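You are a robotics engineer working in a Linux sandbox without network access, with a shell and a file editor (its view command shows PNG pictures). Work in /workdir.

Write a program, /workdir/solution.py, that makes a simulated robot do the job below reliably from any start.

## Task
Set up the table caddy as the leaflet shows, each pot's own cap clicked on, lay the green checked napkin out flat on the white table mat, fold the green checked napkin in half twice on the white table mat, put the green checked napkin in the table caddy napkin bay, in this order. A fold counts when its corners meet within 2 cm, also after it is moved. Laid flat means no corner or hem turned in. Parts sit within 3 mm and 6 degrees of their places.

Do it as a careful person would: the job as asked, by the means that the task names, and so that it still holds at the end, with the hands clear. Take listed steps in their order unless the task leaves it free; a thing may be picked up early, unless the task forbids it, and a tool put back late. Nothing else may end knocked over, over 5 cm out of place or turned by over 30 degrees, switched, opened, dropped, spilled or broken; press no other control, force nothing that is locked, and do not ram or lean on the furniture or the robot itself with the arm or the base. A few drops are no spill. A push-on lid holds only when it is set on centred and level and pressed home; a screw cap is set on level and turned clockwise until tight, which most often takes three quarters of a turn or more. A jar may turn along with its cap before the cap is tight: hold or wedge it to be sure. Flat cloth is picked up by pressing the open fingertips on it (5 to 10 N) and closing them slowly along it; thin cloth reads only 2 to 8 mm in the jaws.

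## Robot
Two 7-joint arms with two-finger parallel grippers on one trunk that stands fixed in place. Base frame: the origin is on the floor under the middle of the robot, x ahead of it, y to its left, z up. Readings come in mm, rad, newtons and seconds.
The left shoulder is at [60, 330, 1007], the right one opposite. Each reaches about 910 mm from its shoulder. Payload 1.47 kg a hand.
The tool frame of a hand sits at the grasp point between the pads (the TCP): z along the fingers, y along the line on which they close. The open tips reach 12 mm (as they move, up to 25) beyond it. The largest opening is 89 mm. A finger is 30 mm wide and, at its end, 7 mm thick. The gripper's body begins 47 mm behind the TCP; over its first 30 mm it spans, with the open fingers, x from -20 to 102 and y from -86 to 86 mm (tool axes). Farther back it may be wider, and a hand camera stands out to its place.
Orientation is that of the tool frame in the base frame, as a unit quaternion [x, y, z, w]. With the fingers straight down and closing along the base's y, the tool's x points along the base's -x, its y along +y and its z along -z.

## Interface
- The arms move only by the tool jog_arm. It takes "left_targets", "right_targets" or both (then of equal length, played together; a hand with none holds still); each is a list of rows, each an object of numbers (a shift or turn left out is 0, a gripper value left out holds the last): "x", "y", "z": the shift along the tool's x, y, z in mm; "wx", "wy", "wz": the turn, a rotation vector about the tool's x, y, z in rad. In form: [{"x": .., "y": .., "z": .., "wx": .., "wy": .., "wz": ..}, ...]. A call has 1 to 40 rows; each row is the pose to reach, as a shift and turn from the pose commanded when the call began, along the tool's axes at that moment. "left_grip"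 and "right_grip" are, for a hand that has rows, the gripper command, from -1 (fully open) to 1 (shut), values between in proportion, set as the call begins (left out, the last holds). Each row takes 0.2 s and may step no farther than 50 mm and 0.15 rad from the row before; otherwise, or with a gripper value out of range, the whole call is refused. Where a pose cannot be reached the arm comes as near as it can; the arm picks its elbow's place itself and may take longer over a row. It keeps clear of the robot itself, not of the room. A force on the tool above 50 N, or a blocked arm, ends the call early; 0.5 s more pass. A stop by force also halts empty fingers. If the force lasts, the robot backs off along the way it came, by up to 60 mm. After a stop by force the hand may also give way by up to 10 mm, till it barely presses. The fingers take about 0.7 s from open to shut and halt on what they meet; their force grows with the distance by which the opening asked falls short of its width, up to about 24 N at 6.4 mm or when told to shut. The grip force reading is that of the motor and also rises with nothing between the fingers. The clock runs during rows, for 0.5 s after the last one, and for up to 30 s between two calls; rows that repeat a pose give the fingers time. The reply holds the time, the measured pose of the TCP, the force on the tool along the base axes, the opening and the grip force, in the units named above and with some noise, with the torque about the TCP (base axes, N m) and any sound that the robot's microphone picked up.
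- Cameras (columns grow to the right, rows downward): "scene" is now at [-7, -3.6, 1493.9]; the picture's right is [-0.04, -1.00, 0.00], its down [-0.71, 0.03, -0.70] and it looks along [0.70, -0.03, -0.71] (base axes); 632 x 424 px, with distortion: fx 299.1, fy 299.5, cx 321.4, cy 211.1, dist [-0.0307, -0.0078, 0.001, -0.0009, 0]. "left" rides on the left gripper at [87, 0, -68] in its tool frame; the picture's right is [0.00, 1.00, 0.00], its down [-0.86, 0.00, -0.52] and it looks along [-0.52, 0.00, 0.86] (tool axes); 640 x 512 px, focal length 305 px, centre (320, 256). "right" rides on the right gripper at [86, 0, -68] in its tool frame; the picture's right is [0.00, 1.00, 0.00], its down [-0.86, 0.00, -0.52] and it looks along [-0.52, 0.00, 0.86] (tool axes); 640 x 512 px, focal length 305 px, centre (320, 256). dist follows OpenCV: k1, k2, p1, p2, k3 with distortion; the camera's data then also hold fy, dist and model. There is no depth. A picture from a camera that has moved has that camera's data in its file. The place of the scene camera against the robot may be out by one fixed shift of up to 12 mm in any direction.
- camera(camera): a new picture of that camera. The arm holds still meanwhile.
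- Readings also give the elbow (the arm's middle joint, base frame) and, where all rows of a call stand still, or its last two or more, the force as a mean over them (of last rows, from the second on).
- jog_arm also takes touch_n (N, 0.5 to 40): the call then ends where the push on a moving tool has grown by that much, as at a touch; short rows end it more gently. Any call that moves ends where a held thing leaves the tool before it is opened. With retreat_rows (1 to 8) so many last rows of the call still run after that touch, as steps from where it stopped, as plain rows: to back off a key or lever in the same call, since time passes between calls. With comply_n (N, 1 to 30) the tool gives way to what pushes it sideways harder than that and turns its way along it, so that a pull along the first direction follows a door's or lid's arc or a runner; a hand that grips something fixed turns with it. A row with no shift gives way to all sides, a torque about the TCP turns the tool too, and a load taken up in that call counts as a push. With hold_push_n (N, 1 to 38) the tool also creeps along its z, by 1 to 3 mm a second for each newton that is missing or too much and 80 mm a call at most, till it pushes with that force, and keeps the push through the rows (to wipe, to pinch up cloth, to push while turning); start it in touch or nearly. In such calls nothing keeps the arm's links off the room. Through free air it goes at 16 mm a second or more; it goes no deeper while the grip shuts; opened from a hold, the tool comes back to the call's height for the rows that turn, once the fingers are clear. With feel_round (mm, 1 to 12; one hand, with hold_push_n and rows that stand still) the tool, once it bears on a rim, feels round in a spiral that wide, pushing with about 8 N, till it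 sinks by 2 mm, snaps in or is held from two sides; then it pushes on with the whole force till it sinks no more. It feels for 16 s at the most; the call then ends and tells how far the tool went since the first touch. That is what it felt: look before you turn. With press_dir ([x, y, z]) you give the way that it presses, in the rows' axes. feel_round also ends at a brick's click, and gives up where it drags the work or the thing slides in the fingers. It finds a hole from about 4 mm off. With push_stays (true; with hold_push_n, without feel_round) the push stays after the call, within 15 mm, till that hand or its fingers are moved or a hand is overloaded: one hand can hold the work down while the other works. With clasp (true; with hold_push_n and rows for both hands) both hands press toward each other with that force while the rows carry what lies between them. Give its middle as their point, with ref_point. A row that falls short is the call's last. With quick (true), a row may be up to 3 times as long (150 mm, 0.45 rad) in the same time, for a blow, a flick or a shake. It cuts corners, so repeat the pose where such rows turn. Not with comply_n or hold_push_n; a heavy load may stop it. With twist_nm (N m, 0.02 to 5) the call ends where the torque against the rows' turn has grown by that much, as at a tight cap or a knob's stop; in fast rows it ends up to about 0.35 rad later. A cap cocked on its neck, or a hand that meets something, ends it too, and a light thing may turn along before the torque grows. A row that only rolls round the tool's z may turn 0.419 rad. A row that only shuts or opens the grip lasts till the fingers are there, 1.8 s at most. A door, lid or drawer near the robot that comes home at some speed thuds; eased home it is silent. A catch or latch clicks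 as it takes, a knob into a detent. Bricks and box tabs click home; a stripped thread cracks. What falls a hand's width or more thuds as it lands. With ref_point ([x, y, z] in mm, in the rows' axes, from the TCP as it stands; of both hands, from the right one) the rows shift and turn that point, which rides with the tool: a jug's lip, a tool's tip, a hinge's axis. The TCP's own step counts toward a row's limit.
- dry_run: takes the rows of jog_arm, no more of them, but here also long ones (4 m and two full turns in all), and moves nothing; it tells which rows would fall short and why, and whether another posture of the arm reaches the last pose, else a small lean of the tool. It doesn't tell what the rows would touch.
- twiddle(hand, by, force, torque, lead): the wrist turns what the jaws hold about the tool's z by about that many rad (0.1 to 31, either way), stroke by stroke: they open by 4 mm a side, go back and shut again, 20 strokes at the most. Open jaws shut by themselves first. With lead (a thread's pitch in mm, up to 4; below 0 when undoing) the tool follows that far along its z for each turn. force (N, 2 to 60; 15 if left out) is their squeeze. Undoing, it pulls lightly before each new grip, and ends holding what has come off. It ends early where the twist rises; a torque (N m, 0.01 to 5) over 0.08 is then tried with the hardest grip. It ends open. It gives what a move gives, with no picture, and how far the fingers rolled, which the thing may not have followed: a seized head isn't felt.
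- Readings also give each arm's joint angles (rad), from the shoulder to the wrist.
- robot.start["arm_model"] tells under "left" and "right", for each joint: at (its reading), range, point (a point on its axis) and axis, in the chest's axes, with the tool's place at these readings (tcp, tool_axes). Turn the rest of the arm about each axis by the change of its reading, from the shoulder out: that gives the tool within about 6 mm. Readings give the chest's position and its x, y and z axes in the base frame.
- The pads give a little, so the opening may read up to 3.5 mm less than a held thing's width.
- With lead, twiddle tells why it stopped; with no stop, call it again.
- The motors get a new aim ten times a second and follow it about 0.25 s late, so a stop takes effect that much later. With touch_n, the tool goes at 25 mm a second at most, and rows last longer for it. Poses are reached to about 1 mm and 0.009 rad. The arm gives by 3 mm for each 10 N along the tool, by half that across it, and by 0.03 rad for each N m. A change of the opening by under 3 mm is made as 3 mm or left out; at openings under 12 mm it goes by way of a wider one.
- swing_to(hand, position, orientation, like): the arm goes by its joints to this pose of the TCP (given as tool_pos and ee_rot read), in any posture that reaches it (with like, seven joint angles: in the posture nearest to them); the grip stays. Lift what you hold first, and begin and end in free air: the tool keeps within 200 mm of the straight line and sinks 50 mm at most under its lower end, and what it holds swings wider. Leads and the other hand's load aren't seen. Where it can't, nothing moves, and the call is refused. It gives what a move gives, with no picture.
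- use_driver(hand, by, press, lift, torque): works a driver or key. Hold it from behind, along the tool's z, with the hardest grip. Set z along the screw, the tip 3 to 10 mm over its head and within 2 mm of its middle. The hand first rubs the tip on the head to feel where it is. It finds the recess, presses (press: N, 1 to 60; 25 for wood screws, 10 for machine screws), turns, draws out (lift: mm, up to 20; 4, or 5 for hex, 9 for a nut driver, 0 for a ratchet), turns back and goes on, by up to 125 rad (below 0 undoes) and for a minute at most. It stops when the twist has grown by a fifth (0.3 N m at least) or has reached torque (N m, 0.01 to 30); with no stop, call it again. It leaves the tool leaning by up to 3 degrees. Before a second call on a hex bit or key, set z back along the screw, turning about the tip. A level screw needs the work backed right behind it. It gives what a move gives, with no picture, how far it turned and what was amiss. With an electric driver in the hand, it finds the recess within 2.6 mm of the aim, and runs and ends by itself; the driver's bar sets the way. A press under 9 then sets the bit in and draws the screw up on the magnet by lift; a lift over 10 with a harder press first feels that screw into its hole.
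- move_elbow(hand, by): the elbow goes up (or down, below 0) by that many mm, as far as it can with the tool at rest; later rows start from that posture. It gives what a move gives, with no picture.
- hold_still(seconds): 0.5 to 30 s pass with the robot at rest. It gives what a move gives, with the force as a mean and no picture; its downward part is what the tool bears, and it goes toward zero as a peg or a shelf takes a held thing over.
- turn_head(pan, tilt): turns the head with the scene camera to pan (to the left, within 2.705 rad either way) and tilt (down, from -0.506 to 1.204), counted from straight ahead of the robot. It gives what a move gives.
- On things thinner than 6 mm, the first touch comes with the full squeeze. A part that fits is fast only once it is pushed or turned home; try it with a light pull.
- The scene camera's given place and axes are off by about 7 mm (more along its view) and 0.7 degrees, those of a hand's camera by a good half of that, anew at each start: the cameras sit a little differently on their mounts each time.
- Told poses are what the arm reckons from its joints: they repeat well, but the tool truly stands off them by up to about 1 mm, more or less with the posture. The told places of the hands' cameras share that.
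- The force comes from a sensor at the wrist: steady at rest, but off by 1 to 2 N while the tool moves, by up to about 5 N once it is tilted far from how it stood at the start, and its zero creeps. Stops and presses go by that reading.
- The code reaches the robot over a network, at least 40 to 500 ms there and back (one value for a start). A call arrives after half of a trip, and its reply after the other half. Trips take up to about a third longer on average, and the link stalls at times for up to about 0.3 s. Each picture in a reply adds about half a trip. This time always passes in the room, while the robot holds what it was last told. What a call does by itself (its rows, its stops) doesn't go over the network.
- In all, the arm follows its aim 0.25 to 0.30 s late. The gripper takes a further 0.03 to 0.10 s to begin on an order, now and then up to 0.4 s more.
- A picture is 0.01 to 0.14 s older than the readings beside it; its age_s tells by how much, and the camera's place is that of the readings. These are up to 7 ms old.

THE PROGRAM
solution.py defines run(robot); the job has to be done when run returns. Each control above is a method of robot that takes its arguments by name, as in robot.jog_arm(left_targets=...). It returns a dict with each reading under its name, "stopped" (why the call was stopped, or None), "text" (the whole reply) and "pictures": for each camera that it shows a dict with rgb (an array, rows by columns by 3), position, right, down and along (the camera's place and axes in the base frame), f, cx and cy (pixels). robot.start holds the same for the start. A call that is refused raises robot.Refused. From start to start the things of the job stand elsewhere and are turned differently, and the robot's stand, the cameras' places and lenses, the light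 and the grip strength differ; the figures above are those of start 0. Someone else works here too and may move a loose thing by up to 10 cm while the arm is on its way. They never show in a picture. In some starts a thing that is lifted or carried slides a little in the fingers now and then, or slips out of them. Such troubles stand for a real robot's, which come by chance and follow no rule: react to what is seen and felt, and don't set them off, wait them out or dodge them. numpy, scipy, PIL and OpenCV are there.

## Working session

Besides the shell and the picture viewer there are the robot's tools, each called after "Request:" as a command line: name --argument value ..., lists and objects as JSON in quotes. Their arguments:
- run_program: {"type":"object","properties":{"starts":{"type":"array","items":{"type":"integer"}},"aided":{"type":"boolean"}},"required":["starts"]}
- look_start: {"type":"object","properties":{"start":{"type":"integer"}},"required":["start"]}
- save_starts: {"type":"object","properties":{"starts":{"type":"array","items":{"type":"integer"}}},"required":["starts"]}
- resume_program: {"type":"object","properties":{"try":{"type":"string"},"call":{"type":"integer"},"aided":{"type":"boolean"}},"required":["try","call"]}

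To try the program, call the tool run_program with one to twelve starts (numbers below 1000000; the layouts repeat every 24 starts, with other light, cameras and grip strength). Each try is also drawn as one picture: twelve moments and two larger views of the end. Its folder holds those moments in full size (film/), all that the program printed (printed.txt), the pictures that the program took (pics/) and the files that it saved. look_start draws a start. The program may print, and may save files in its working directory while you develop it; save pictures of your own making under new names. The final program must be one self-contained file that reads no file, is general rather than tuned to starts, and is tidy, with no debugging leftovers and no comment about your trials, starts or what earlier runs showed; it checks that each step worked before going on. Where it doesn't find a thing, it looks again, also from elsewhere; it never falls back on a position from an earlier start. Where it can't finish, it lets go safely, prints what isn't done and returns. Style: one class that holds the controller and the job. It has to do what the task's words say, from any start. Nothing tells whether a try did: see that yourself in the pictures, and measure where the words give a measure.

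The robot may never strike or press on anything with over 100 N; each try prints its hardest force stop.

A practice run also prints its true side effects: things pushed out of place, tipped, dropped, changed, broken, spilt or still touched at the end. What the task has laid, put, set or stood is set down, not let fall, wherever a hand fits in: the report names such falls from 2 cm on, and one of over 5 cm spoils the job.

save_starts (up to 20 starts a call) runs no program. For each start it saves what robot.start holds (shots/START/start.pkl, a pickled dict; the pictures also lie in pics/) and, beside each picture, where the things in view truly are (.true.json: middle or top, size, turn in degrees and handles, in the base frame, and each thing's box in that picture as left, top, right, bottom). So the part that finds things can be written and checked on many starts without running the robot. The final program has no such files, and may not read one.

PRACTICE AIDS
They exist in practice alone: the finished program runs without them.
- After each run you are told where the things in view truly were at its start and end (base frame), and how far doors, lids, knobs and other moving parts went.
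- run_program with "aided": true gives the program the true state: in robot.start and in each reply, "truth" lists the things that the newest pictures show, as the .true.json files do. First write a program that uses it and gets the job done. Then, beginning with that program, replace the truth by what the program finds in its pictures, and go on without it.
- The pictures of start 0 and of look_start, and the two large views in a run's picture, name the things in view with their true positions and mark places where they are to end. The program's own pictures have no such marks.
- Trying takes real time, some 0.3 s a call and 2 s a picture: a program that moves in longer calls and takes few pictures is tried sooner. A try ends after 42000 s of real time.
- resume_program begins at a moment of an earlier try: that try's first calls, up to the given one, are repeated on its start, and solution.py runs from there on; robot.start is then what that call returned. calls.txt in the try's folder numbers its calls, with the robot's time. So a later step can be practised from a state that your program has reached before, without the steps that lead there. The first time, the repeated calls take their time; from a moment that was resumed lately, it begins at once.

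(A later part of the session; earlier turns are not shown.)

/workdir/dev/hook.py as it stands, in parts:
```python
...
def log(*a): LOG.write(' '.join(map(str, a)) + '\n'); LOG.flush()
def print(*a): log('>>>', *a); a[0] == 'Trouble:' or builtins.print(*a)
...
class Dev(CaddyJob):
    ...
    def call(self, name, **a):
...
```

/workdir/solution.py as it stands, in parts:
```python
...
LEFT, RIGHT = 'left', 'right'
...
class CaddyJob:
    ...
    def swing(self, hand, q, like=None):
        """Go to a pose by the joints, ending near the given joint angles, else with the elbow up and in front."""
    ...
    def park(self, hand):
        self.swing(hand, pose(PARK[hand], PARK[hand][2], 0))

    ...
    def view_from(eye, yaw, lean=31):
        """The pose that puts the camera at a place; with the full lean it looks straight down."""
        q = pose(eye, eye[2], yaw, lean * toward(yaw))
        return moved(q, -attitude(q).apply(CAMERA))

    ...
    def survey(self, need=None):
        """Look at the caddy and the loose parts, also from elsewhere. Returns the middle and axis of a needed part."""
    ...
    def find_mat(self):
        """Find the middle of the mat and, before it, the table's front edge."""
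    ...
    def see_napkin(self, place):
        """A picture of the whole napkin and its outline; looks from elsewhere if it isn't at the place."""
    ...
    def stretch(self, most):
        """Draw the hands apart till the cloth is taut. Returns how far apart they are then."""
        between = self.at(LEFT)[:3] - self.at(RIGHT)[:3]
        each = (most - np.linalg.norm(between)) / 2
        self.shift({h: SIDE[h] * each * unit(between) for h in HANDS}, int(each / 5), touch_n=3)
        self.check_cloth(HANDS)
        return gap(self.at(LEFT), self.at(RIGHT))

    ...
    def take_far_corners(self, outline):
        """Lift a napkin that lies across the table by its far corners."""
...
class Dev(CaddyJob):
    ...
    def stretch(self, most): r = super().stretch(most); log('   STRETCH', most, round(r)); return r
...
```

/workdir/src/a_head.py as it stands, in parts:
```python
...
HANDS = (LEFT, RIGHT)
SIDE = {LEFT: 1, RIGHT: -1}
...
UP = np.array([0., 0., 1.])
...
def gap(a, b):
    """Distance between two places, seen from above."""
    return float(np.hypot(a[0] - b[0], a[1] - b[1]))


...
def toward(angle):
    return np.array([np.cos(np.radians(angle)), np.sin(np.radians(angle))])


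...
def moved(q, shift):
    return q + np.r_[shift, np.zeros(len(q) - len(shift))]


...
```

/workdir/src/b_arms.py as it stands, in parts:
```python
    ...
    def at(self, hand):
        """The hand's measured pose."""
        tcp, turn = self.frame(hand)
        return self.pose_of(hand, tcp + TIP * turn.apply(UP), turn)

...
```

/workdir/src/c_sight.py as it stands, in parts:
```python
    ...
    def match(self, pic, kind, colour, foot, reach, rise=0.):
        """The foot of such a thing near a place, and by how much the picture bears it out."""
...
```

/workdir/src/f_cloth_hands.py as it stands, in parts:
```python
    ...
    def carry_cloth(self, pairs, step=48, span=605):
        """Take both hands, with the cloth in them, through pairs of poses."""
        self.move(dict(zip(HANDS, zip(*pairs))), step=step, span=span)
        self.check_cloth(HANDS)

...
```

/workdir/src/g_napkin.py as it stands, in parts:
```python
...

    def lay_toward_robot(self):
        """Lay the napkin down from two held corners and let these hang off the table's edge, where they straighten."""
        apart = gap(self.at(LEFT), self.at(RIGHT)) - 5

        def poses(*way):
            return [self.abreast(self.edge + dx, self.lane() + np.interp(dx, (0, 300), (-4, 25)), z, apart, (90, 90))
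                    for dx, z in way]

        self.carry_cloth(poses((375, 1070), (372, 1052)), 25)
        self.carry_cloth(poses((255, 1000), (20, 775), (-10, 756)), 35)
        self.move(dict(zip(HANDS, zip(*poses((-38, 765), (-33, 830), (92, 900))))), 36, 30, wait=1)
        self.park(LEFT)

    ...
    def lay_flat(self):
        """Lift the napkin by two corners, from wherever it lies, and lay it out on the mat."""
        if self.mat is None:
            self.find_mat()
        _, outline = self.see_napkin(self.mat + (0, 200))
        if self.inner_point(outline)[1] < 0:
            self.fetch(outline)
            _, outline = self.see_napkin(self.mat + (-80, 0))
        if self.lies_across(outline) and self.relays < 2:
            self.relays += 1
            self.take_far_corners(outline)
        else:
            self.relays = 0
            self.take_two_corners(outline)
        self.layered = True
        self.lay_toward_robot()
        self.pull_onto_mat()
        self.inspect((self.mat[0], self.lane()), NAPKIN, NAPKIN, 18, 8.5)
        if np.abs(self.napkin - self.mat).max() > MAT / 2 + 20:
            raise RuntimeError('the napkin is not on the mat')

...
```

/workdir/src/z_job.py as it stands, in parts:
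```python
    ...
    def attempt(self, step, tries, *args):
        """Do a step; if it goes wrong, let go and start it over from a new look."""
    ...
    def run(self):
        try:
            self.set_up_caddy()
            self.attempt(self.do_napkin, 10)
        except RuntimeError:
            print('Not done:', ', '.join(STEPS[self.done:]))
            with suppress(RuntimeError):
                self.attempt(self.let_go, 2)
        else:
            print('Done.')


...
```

```bash
cd /workdir; cat tools/f1.py tools/orient.py; python3 tools/multi.py 38_117_121_122_123_124_125_127 7 0.6 520,930,-120,300 'flat$' 'fold1$' 'fold2$'
```

```text
import sys,glob,re,ast,numpy as np
R=[]
for run in sys.argv[1:]:
  for d in sorted(glob.glob(f'/workdir/runs/{int(run):03d}_*'),key=lambda d:int(re.findall(r'\d+',d)[-1])):
    K={}; P=[]; C=None
    for l in open(d+'/log.txt'):
        m=re.match(r'\s+napkin (\S+) (\[\[.*\]\]) (\S+) (\S+)',l)
        if m and 'fold1' not in K: K[m[1]]=np.array(ast.literal_eval(m[2])); P=[] if m[1]=='flat' else P
        m=re.match(r'#\d+ t=\d+ shift<pinch l\[(.*?)\] w=(\S+) .* r\[(.*?)\] w=(\S+)',l)
        if m and 'fold1' not in K: P=[np.array(eval(m[1]))[:2],np.array(eval(m[3]))[:2],m[2],m[4]]
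    if 'fold1' not in K or not P: continue
    A=K['flat']; F=K['fold1']; nl,nr,fl,fr=[np.argmax(A[:,:2]@v) for v in ([-1,1],[-1,-1],[1,1],[1,-1])]
    f=lambda v:','.join(f'{x:3.0f}' for x in v)
    r=np.r_[F[fl]-F[nl],F[fr]-F[nr],P[0]-(A[nl]+A[fl])[:2]/2,P[1]-(A[nr]+A[fr])[:2]/2, A[nl,1]-A[nr,1], A[fl,1]-A[fr,1], F[nl,1]-F[nr,1], F[fl,1]-F[fr,1]]
    R.append(r); print(f"{run}/{d.split('start')[-1]:>3} {nl}{nr}{fl}{fr} L {f(r[:3])} R {f(r[3:6])} pinchL {f(r[6:8])} R {f(r[8:10])} wid {f(r[10:])}",*P[2:])
R=np.array(R); R=R[np.abs(R[:,:6]).max(1)<15]; print(np.median(R,0).round(1), R.std(0).round(1))
import sys,glob,re,ast,numpy as np
for run in sys.argv[1:]:
  for d in sorted(glob.glob(f'/workdir/runs/{int(run):03d}_*'),key=lambda d:int(re.findall(r'\d+',d)[-1])):
    F=None; n=0; how=''
    for l in open(d+'/log.txt'):
        if 'KITE' in l: how='kite'
        if 'STRETCH 350' in l: s=l.split()[-1]; n+=1; h=how; how='relay'
        m=re.match(r'\s+napkin (\S+) (\[\[.*\]\]) (\S+) (\S+)',l)
        if not m: continue
        K=np.array(ast.literal_eval(m[2]))
        if m[1]=='flat': F=K; top=m[4]
        if m[1]=='fold1' and n>1:
            c=F[:,:2]-F[:,:2].mean(0); order=[int((c@v).argmax()) for v in ((-1,-1),(1,-1),(1,1),(-1,1))]
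            face='F' if (order[1]-order[0])%4==1 else 'b'
            D=np.linalg.norm(K[:,None]-K[None],axis=2); nr,fr,fl,nl=order
            u=(F[fr]-F[nr]+F[fl]-F[nl])[:2]/2; v=(F[nl]-F[nr]+F[fl]-F[fr])[:2]/2
            print(face,''.join(map(str,order)),run,d.split('start')[-1],h,'s',s,'lay',n,'nearx',F[[nr,nl],0],'shear %.0f'%(u@v/333),'z',F[order,2].astype(int)-740,'R',(K[fr]-K[nr])[:2],'L',(K[fl]-K[nl])[:2],'=%.0f'%max(D[fr,nr],D[fl,nl]))
```

View /workdir/view/a.png

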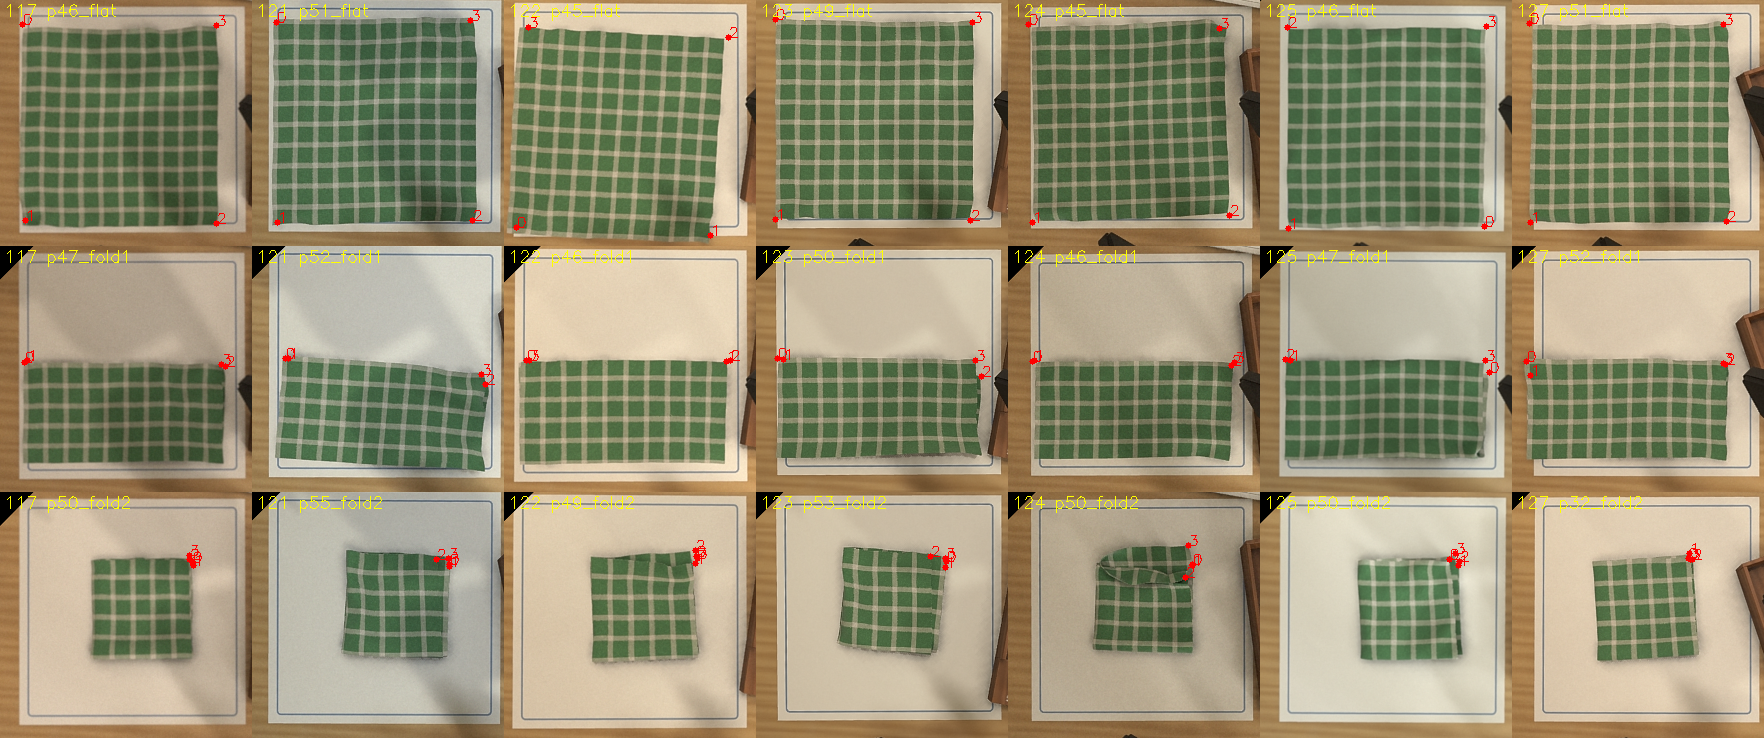

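```bash
cd /workdir; cat > tools/f1all.py <<'E'
import sys,glob,re,ast,numpy as np
rows=[]
for run in sys.argv[1:]:
  for d in sorted(glob.glob(f'/workdir/runs/{int(run):03d}_*'),key=lambda d:int(re.findall(r'\d+',d)[-1])):
    A=None; P=None; n=0; C=None; want=False; H={}
    for l in open(d+'/log.txt'):
        if 'STRETCH 350' in l: n+=1
        m=re.match(r'#\d+ t=\d+ shift<pinch l\[(.*?)\] w=(\S+) .* r\[(.*?)\] w=(\S+)',l)
        if m: P=[np.array(eval(m[1])),np.array(eval(m[3])),m[2],m[4]]
        m=re.match(r'#\d+ t=\d+ move<hover l\[(.*?)\] w=(\S+) .* r\[(.*?)\] w=(\S+)',l)
        if m: H=[np.array(eval(m[1])),np.array(eval(m[3]))]
        if want and 'CORNERS' in l: C=np.array(eval(l.split('CORNERS')[1])); want=False
        m=re.match(r'\s+napkin (\S+) (\[\[.*\]\]) (\S+) (\S+)',l)
        if not m: continue
        K=np.array(ast.literal_eval(m[2]))
        if m[1]=='flat': A=K; want=True
        if m[1]=='fold1' and A is not None:
            F=K; nl,nr,fl,fr=[np.argmax(A[:,:2]@v) for v in ([-1,1],[-1,-1],[1,1],[1,-1])]
            f=lambda v:','.join(f'{x:3.0f}' for x in v)
            rows.append((f'{nl}{nr}{fl}{fr}',f"{run}/{d.split('start')[-1]:>3} lay{n} L {f(F[fl]-F[nl])} R {f(F[fr]-F[nr])} hovL {f(H[0][:2]-(A[nl]+A[fl])[:2]/2)} R {f(H[1][:2]-(A[nr]+A[fr])[:2]/2)} pinL {f(P[0][:2]-(A[nl]+A[fl])[:2]/2)} R {f(P[1][:2]-(A[nr]+A[fr])[:2]/2)} len {A[fl,0]-A[nl,0]:.0f} {A[fr,0]-A[nr,0]:.0f} seen {f((C[:,:,0]-A[[[nl,nr],[fl,fr]],0]).ravel())} leanR {f(H[1][4:])} w {P[2]} {P[3]}")); A=None
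for o,r in sorted(rows): print(o,r)
E
python3 tools/f1all.py 36 37 38 | cut -c1-190
```

```text
0132 37/111 lay4 L   1, -7,  0 R   0,-14,  0 hovL   6,-18 R   2, 18 pinL   8,-20 R   2, 18 len 333 329 seen  -1,  1,  1,  6 leanR   0, 19 w 1.9 2.6
0132 37/114 lay2 L   3,-10,  0 R   0,-14,  8 hovL   4,-18 R  -5, 20 pinL   6,-20 R  -5, 20 len 337 328 seen   2, -5, -4,  2 leanR   0, 18 w 2.3 2.0
0132 38/122 lay2 L   0, -4,  0 R   2, -7,  0 hovL   0,-20 R   0, 25 pinL   2,-20 R   0, 25 len 334 331 seen   1, -3, -3, -4 leanR   0,  9 w 2.0 2.3
0312 37/116 lay3 L   0,  6,  0 R  41,-24,  0 hovL   2,-16 R  -8, 16 pinL   3,-16 R  -8, 16 len 332 328 seen  -2, -7, -6, -3 leanR   0,  5 w 1.9 1.9
1023 38/125 lay2 L   2,  9,  2 R  19,  6,  0 hovL  -2,-18 R  -1, 22 pinL   0,-20 R  -1, 23 len 335 334 seen  -2, -3, -3, -3 leanR   0, 16 w 2.4 2.4
1203 37/116 lay2 L  13,  7,  0 R   4, 36,  1 hovL   3,-17 R  -1, 20 pinL   4,-17 R  -1, 20 len 332 332 seen  -2, -3, -2,  2 leanR   0, 24 w 1.9 1.9
1203 38/117 lay2 L  -3,  6,  2 R   3,  6, 10 hovL   4,-17 R   6, 20 pinL   4,-17 R   6, 20 len 327 329 seen  -1,  2,  5,  8 leanR   0, 29 w 2.0 2.0
1203 38/121 lay2 L   0,  4,  4 R  17,  6,  0 hovL   4,-17 R   2, 23 pinL   6,-17 R   2, 23 len 333 333 seen   4,  2,  1, -1 leanR   0, 32 w 2.4 2.0
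1203 38/123 lay2 L   1, 11,  0 R  27,  9,  5 hovL   2,-20 R   2, 20 pinL   4,-20 R   2, 18 len 333 331 seen   1, -1,  0,  1 leanR   0, 27 w 1.9 1.9
1203 38/124 lay2 L  -2,  3,  0 R   5, -4,  0 hovL   4,-18 R  12, 16 pinL   6,-20 R  12, 16 len 331 311 seen   4,  1,  1, 21 leanR  -2, 42 w 2.4 1.9
1203 38/127 lay2 L  23,  7,  0 R   2,  4, -1 hovL   4,-16 R   2, 22 pinL   5,-18 R   2, 20 len 332 329 seen   4, -2,  0,  3 leanR   0, 28 w 2.0 2.0
2130 37/105 lay2 L   2, -4,  3 R  -2, -3,  0 hovL   8,-22 R  -1, 14 pinL  10,-24 R  -2, 14 len 331 328 seen   3, -3,  2,  4 leanR   0, 24 w 1.9 1.9
2130 37/110 lay2 L  23,-51, 24 R  -5, 10, -2 hovL   9,-20 R  -1, 16 pinL  11,-20 R  -1, 16 len 336 334 seen   4,  3,  2,  0 leanR   0, 21 w 1.6 2.1
2130 37/115 lay2 L  33, 12,  1 R  88,  1,  0 hovL   8,-25 R  -2, 18 pinL  10,-26 R  -2, 18 len 336 333 seen   5,  2,  0,  0 leanR   0, 18 w 1.2 2.0
2130 37/115 lay4 L  28, 15,  0 R  34,-33,  3 hovL   6,-22 R  -9, 12 pinL   8,-22 R  -9, 12 len 333 316 seen   3,-14,  1,  2 leanR   0, 19 w 0.9 2.0
2130 37/115 lay6 L  34, -3,  0 R  74, -9,  0 hovL   6,-20 R   0, 19 pinL   8,-20 R   0, 19 len 333 330 seen   3,  2, -1,  2 leanR   0, 21 w 2.0 2.3
3021 36/ 93 lay1 L   1,  1,  1 R   3, -2,  4 hovL   2,-19 R  -2, 16 pinL   4,-19 R  -2, 16 len 335 332 seen  -1,  0, -1,  2 leanR  -1, 20 w 2.0 2.0
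3021 36/ 94 lay1 L   2, -2,  0 R   1, -7,  2 hovL   2,-22 R  -0, 18 pinL   3,-22 R  -0, 18 len 336 333 seen  -1,  2, -1,  1 leanR   0, 17 w 2.0 2.0
3021 36/ 95 lay1 L   1, -2,  0 R   2, -4,  1 hovL   2,-22 R  -6, 20 pinL   4,-22 R  -4, 20 len 336 333 seen  -1, -3, -2, -4 leanR   0, 15 w 2.4 2.0
3021 36/ 96 lay1 L   3, -2,  0 R   3, -7,  0 hovL   4,-22 R  -4, 16 pinL   6,-22 R  -4, 16 len 337 333 seen   2, -2, -1, -3 leanR  -1, 15 w 2.0 2.0
3021 36/ 97 lay1 L   3,  0,  1 R   4, -4,  2 hovL  -1,-20 R  -3, 17 pinL   2,-22 R  -3, 18 len 336 332 seen  -3, -2, -5, -3 leanR   0, 18 w 2.1 2.1
3021 36/ 98 lay1 L   2, -3,  4 R  -3, -2, 11 hovL   5,-20 R   1, 16 pinL   6,-20 R   1, 16 len 336 328 seen   2, -2,  2,  6 leanR   0, 14 w 1.9 2.6
3021 36/ 99 lay1 L   1, -1,  0 R   3,  1, 11 hovL   4,-22 R   0, 18 pinL   6,-24 R   0, 20 len 337 329 seen   1,  0,  0,  3 leanR   0, 19 w 2.3 2.3
3021 36/100 lay1 L   1, -1,  0 R   0, -1,  3 hovL   1,-20 R  -2, 20 pinL   3,-22 R  -2, 20 len 336 333 seen  -2, -1, -2,  0 leanR   0, 18 w 2.2 2.2
3021 36/101 lay1 L   3, -1,  0 R   2, -2,  7 hovL   3,-22 R   1, 18 pinL   4,-22 R   1, 18 len 336 330 seen   1,  0, -2,  3 leanR   0, 15 w 2.1 2.1
3021 36/102 lay1 L   1,  1,  3 R   6,  0,  3 hovL   5,-22 R  -2, 16 pinL   6,-23 R  -2, 16 len 336 331 seen   2,  0,  1,  2 leanR   0, 17 w 1.9 1.9
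3021 36/104 lay1 L   0,  0,  1 R   7, -1,  0 hovL   2,-24 R  -2, 18 pinL   4,-24 R  -2, 18 len 337 330 seen   1, -1, -2,  0 leanR   0, 16 w 2.1 2.1
3021 37/106 lay1 L   0, -1,  6 R   1, -5,  4 hovL   4,-19 R  -2, 16 pinL   6,-20 R  -2, 16 len 337 331 seen  -2, -6, -1,  5 leanR   0, 13 w 2.0 2.0
3021 37/107 lay1 L   2, -1,  1 R   2, -4,  0 hovL   4,-20 R  -4, 16 pinL   6,-22 R  -4, 16 len 335 329 seen  -1, -5, -1,  2 leanR   0, 13 w 2.0 2.4
3021 37/107 lay3 L  16, 10,  1 R   1, -7,  0 hovL   8,-16 R  -2, 16 pinL  10,-18 R  -2, 16 len 331 333 seen   2, -1,  4, -1 leanR   0, 14 w 2.0 2.4
3021 37/108 lay1 L   2, -5,  3 R   2, -5,  3 hovL   4,-20 R  -1, 18 pinL   4,-20 R  -1, 20 len 337 332 seen   0, -3, -3,  3 leanR   0, 12 w 2.4 2.0
3021 37/108 lay2 L   1, -3,  2 R   1, -3,  3 hovL   5,-22 R  -4, 15 pinL   7,-22 R  -4, 15 len 336 331 seen   0, -4, -2,  0 leanR   0, 12 w 2.4 2.4
3021 37/109 lay3 L   3,  1,  1 R   4,  1,  0 hovL   2,-20 R  -5, 18 pinL   4,-20 R  -6, 18 len 335 334 seen  -1, -3, -4, -5 leanR   0, 14 w 2.0 2.0
3021 37/111 lay1 L   3, -2,  4 R   5, -3,  7 hovL   4,-20 R   0, 16 pinL   5,-20 R   0, 16 len 336 332 seen  -1,  0, -1,  4 leanR   0, 17 w 1.9 1.9
3021 37/112 lay1 L   1, -2,  0 R   4, -7,  6 hovL   6,-20 R  -1, 18 pinL   8,-21 R  -1, 18 len 335 330 seen   0, -1,  2,  3 leanR   0, 17 w 2.4 1.9
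3021 37/113 lay3 L  -4,  4,  0 R   4,  4,  0 hovL   8,-22 R  -2, 14 pinL   8,-22 R  -2, 14 len 333 334 seen  -1, -4,  3,  3 leanR   0, 15 w 2.1 2.1
3021 37/113 lay4 L   1, -2,  1 R  11, -4,  0 hovL   6,-16 R  -2, 13 pinL   8,-18 R  -2, 13 len 332 331 seen  -2, -6,  3,  4 leanR   0, 17 w 2.1 2.1
3021 37/114 lay1 L   1, -3,  1 R   1, -3,  8 hovL   6,-20 R   0, 20 pinL   8,-20 R   0, 18 len 337 330 seen   0, -2,  0,  4 leanR   0, 16 w 2.0 2.0
3021 37/115 lay1 L   3,  0,  0 R   2, -4,  6 hovL   6,-22 R  -4, 16 pinL   8,-22 R  -4, 18 len 335 331 seen   1, -2,  0,  0 leanR   0, 15 w 2.3 2.0
3021 37/116 lay1 L   1, -5,  4 R   2, -5,  5 hovL   4,-20 R  -4, 18 pinL   6,-22 R  -4, 18 len 335 333 seen  -1, -3, -1, -4 leanR   0, 12 w 1.9 1.9
3021 38/117 lay1 L  -3,  0,  8 R   4,  4,  9 hovL   2,-22 R   4, 18 pinL   4,-23 R   4, 20 len 336 328 seen   1, -1, -1,  5 leanR   0, 19 w 2.0 2.0
3021 38/118 lay1 L   0, -2,  1 R   1, -2,  6 hovL   2,-18 R   4, 23 pinL   4,-18 R   4, 23 len 337 335 seen   0,  1,  1,  2 leanR   0, 17 w 2.1 2.1
3021 38/119 lay1 L   2, -2,  1 R   1, -2,  3 hovL  -1,-22 R  -2, 20 pinL   1,-22 R  -2, 21 len 336 332 seen  -1, -2, -3, -4 leanR   0, 14 w 2.0 2.0
3021 38/120 lay1 L   0, -2,  1 R   1, -3,  9 hovL   2,-22 R   0, 20 pinL   4,-22 R   0, 20 len 337 329 seen   0, -3, -3,  1 leanR   0, 16 w 2.4 2.4
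3021 38/121 lay1 L   2, -2,  0 R   3, -4,  2 hovL   2,-20 R   0, 23 pinL   3,-20 R   1, 22 len 336 334 seen   1, -1, -2,  0 leanR   0, 18 w 2.0 2.4
3021 38/122 lay1 L   2,  0,  1 R   4,  0,  5 hovL   0,-22 R   2, 18 pinL   2,-22 R   1, 17 len 337 332 seen   0, -1, -3, -1 leanR   0, 16 w 2.0 2.0
3021 38/123 lay1 L   2,  6,  0 R   8,  4,  5 hovL   1,-22 R   4, 18 pinL   3,-23 R   4, 18 len 332 331 seen  -2,  0,  0,  2 leanR   0, 20 w 1.9 1.9
3021 38/124 lay1 L   2, -3,  0 R   6, -4,  0 hovL   2,-24 R  -2, 18 pinL   4,-24 R  -3, 20 len 335 332 seen   0, -3, -1, -5 leanR   0, 15 w 1.9 2.4
3021 38/125 lay1 L   1,  0,  1 R   2, -3,  1 hovL   2,-19 R   6, 20 pinL   2,-20 R   6, 20 len 335 331 seen   0,  0, -1,  4 leanR   0, 18 w 2.1 2.1
3021 38/126 lay1 L   3, -2,  0 R   3, -6,  2 hovL  -0,-20 R   3, 20 pinL   2,-21 R   3, 20 len 337 334 seen  -1, -1, -3,  3 leanR   0, 18 w 1.9 1.9
3021 38/127 lay1 L   1,  1,  1 R   3, -3,  0 hovL   1,-24 R   0, 20 pinL   2,-24 R   0, 21 len 334 334 seen   2, -2, -4, -2 leanR   0, 22 w 2.3 2.0
3021 38/128 lay1 L   0,  2,  4 R   3,  0,  7 hovL   4,-21 R   4, 20 pinL   5,-22 R   3, 19 len 338 332 seen   2, -2,  2,  6 leanR   0, 19 w 2.2 2.5
3201 37/106 lay3 L   2,  2,  0 R  -1,  5, 10 hovL   5,-18 R  -0, 18 pinL   7,-18 R  -0, 18 len 334 331 seen  -3, -2,  3,  4 leanR   0, 20 w 2.0 2.0
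```

```bash
cd /workdir; python3 - <<'E'
p='src/g_napkin.py'; s=open(p).read()
s=s.replace('''    def lay_toward_robot(self):
''','''    def square_up(self):
        """Let the hanging napkin sag to its left for a moment, which takes out the skew that trailing gives it."""
        level = [self.at(hand) for hand in HANDS]
        sag = np.r_[0, gap(*level) / 2 * (toward(-20) - (1.01, 0))]
        self.carry_cloth([[moved(q, 20 * UP + SIDE[hand] * sag) for hand, q in zip(HANDS, level)]], 30)
        self.call('hold_still', seconds=1.5)
        self.carry_cloth([level], 30)

    def lay_toward_robot(self):
''')
s=s.replace('''        self.layered = True
        self.lay_toward_robot()
''','''        self.layered = True
        self.square_up()
        self.lay_toward_robot()
''')
open(p,'w').write(s)
p='src/z_job.py'; s=open(p).read()
s=s.replace("self.attempt(self.do_napkin, 10)","self.attempt(self.do_napkin, 6)")
open(p,'w').write(s)
E
cat tools/mock.py; cat tools/build.sh; grep -n -A6 "STRETCH 350" runs/038_start123/log.txt | head -12 | cut -c1-200
```

```text
"""Kinematic stand-in: checks row limits and replays saved pictures. usage: mock.py START pkl..."""
import sys, os, pickle, numpy as np, runpy, tempfile
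from scipy.spatial.transform import Rotation as Rot
sys.path.insert(0,'/workdir/tools'); import ik
class Refused(Exception): pass
class Mock:
    Refused = Refused
    def __init__(s, start, pics):
        s.start = pickle.load(open(f'/workdir/shots/{start}/start.pkl', 'rb')); s.pics = pics; s.n = 0
        s.start['truth'] = __import__('json').load(open(f'/workdir/shots/{start}/pics/000_scene.true.json'))['things']
        s.st = {k: v for k, v in s.start.items() if k not in ('pictures', 'truth', 'arm_model')}; s.st['text'] = 'taken'; s.st['stopped'] = None
    def follow(s, h, p, R, q=None, it=4):
        q, err, el = ik.solve(h, s.st[h + '_joint angles'] if q is None else q, np.array(p), R, it=it)
        s.st[h + '_joint angles'] = q.round(3).tolist(); s.st[h + '_elbow'] = el.round().tolist()
        if err > 3 or (h == 'left' and el[1] > 375): s.warn.append((s.n + 1, h[0], int(err), int(el[1])))
    warn = []
    def out(s): s.n += 1; return dict(s.st)
    def jog_arm(s, **k):
        for h in ('left', 'right'):
            rows = k.get(h + '_targets')
            if not rows: continue
            assert 1 <= len(rows) <= 40
            p0 = np.array(s.st[h + '_tool_pos']); R0 = Rot.from_quat(s.st[h + '_ee_rot']); p, R = np.zeros(3), Rot.identity()
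            for r in rows:
                q = np.array([r.get(a, 0) for a in 'xyz']); Q = Rot.from_rotvec([r.get(a, 0) for a in ('wx', 'wy', 'wz')])
                if np.linalg.norm(q - p) > 50 or (R.inv() * Q).magnitude() > 0.15: raise Refused(f'row too long {np.linalg.norm(q-p)} {(R.inv()*Q).magnitude()}')
                p, R = q, Q
                if not k.get('touch_n'): s.follow(h, p0 + R0.apply(p), R0 * R)
            if k.get('touch_n'): p = p * 0.3
            s.st[h + '_tool_pos'] = (p0 + R0.apply(p)).tolist(); s.st[h + '_ee_rot'] = (R0 * R).as_quat().tolist()
            if h + '_grip' in k: assert -1 <= k[h + '_grip'] <= 1; s.st[h + '_grip_width'] = max(2., (1 - k[h + '_grip']) * 44.5)
        s.st['time'] = round(s.st['time'] + 0.5 + 0.2 * len(rows or k.get('left_targets')), 1)
        return s.out()
    def swing_to(s, hand, position, orientation, like=None):
        s.follow(hand, position, Rot.from_quat(orientation), like, 40)
        s.st[hand + '_tool_pos'] = list(position); s.st[hand + '_ee_rot'] = list(orientation); s.st['time'] += 2; return s.out()
    def camera(s, camera):
        D = pickle.load(open(s.pics.pop(0) if len(s.pics) > 1 else s.pics[0], 'rb'))
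        return {'text': 'taken', 'stopped': None, 'pictures': {camera: D['pic']}, 'truth': D.get('truth')}
    def hold_still(s, seconds): return s.out()
    def turn_head(s, pan, tilt): return s.out()
    def move_elbow(s, hand, by): return s.out()
if __name__ == '__main__':
    pics = [os.path.abspath(p) for p in sys.argv[2:]]; os.chdir(tempfile.mkdtemp())
    m = Mock(int(sys.argv[1]), pics); runpy.run_path('/workdir/solution.py')['run'](m); print('ok', m.n, 'calls', m.st['time'], 's', os.getcwd(), 'warn', list({w[:2]: w for w in m.warn}.values()))
# build.sh [final | extra dev files...]
cd /workdir
if [ "$1" = final ]; then cat src/*.py > solution.py; else cat src/*.py dev/hook.py "$@" > solution.py; fi
python3 -m py_compile solution.py && wc -l solution.py
172:   STRETCH 350 313
173-#133 t=239 move<carry_cloth l[700,259,1053,90,10,-1] w=1.9 Fz=0.6 e=294 r[701,-32,1157,90,29,13] w=1.6 Fz=-0.5 e=-283
174-#134 t=241 lay_flat<do_napkin
175-#135 t=242 move<carry_cloth l[700,268,1105,90,14,-1] w=1.9 Fz=0.0 e=299 r[701,-41,1105,90,24,11] w=1.6 Fz=0.2 e=-284
176-#136 t=243 move<carry_cloth l[699,271,1085,90,13,-2] w=1.9 Fz=0.2 e=301 r[698,-42,1085,90,23,11] w=1.6 Fz=-0.3 e=-287
177-#137 t=246 move<carry_cloth l[879,268,1052,90,45,-3] w=1.9 Fz=0.4 e=294 r[878,-40,1052,90,57,20] w=1.6 Fz=0.1 e=-272
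178-#138 t=250 move<carry_cloth l[494,238,758,90,-4,1] w=1.9 Fz=0.0 e=287 r[497,-68,756,90,0,0] w=1.6 Fz=-0.2 e=-282
--
382:   STRETCH 350 297
383-#306 t=629 move<carry_cloth l[701,253,1055,90,10,-1] w=1.6 Fz=0.6 e=297 r[701,-24,1154,90,29,13] w=1.9 Fz=-0.2 e=-285
384-#307 t=631 lay_flat<do_napkin
385-#308 t=633 move<carry_cloth l[700,262,1105,90,15,-2] w=1.6 Fz=0.5 e=303 r[700,-32,1105,90,23,11] w=1.9 Fz=0.3 e=-286
```

```bash
cd /workdir; cat > dev/m1.py <<'E'
def main(job):
    job.stretch = lambda most: (Dev.stretch(job, most), 300)[1]
    job.park(LEFT); job.swing(RIGHT, job.view_from((660, -340, 1060), -70)); job.survey()
    job.find_mat(); job.take_far_corners(job.see_napkin(job.mat)[1])
    job.square_up(); job.lay_toward_robot()
E
bash tools/build.sh dev/m1.py; R=runs/031_start66; out=$(python3 tools/mock.py 18 $R/p0[123]_*.pkl $R/p23_*.pkl $R/p28_flat.pkl); echo $out; tail -9 $(echo $out | grep -o '/tmp/[^ ]*')/log.txt | cut -c1-170; bash tools/build.sh final; python3 -m pyflakes solution.py 2>&1 | head; awk 'length>130' solution.py | wc -l; python3 - <<'E'
import re
s=open('/workdir/solution.py').read()
for n in set(re.findall(r'\b[A-Z][A-Z_]{2,}\b',s))|set(re.findall(r'def (\w+)',s)):
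    if len(re.findall(r'\b'+n+r'\b',s))<2: print('once:',n)
E
mkdir -p old/src39; cp src/*.py old/src39/
```

```text
1560 solution.py
CRASH is out of reach') RuntimeError: the napkin is out of reach ok 15 calls 25.0 s /tmp/tmpccc8lpo8 warn []
    self.hover({h: stand(h, 0) for h in spots}, opening)
                   ~~~~~^^^^^^
  File "/workdir/solution.py", line 1046, in stand
    return self.standing(xy, yaw, self.least_lean(hand, xy, yaw) * toward(yaw))
                                  ~~~~~~~~~~~~~~~^^^^^^^^^^^^^^^
  File "/workdir/solution.py", line 1024, in least_lean
    raise RuntimeError('the napkin is out of reach')
RuntimeError: the napkin is out of reach

1483 solution.py
python3.13: No module named pyflakes
7
once: INTER_LINEAR
once: MORPH_GRADIENT
once: BORDER_REPLICATE
once: MORPH_ELLIPSE
once: __init__
once: TCP
once: BORDER_CONSTANT
once: TM_CCOEFF_NORMED
```

```bash
cd /workdir; bash tools/build.sh dev/m1.py; R=runs/031_start66; out=$(python3 tools/mock.py 18 $R/p0[123]_*.pkl $R/p23_*.pkl $R/p28_flat.pkl runs/037_start113/p33_look_down.pkl $R/p24_*.pkl); echo $out; tail -9 $(echo $out | grep -o '/tmp/[^ ]*')/log.txt | cut -c1-170; bash tools/build.sh final; tail -5 solution.py
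```

```text
1560 solution.py
ok 32 calls 51.5 s /tmp/tmpbub21c5p warn []
#31 t=39 shift<stretch l[700,254,1085,90,13,-2] w=2.0 Fz=0.0 e=290 r[700,-34,1085,90,22,11] w=2.0 Fz=0.0 e=-275
   STRETCH 350 287
#32 t=40 move<carry_cloth l[700,243,1056,90,13,-2] w=2.0 Fz=0.0 e=291 r[700,-23,1154,90,29,14] w=2.0 Fz=0.0 e=-282
#33 t=40 square_up
#34 t=41 move<carry_cloth l[700,254,1085,90,13,-2] w=2.0 Fz=0.0 e=294 r[700,-34,1085,90,22,11] w=2.0 Fz=0.0 e=-282
#35 t=43 move<carry_cloth l[879,251,1052,90,45,-4] w=2.0 Fz=0.0 e=287 r[879,-31,1052,90,59,22] w=2.0 Fz=0.0 e=-267
#36 t=47 move<carry_cloth l[497,222,756,90,-2,0] w=2.0 Fz=0.0 e=280 r[497,-60,756,90,0,0] w=2.0 Fz=0.0 e=-280
#37 t=50 move<lay_toward_robot l[599,231,900,90,0,0] w=36.0 Fz=0.0 e=287 r[599,-51,900,90,0,0] w=36.0 Fz=0.0 e=-278
#38 t=52 swing<park l[680,390,900,0,0,0] w=36.0 Fz=0.0 e=349
1483 solution.py
            print('Done.')


def run(robot):
    CaddyJob(robot).run()
```

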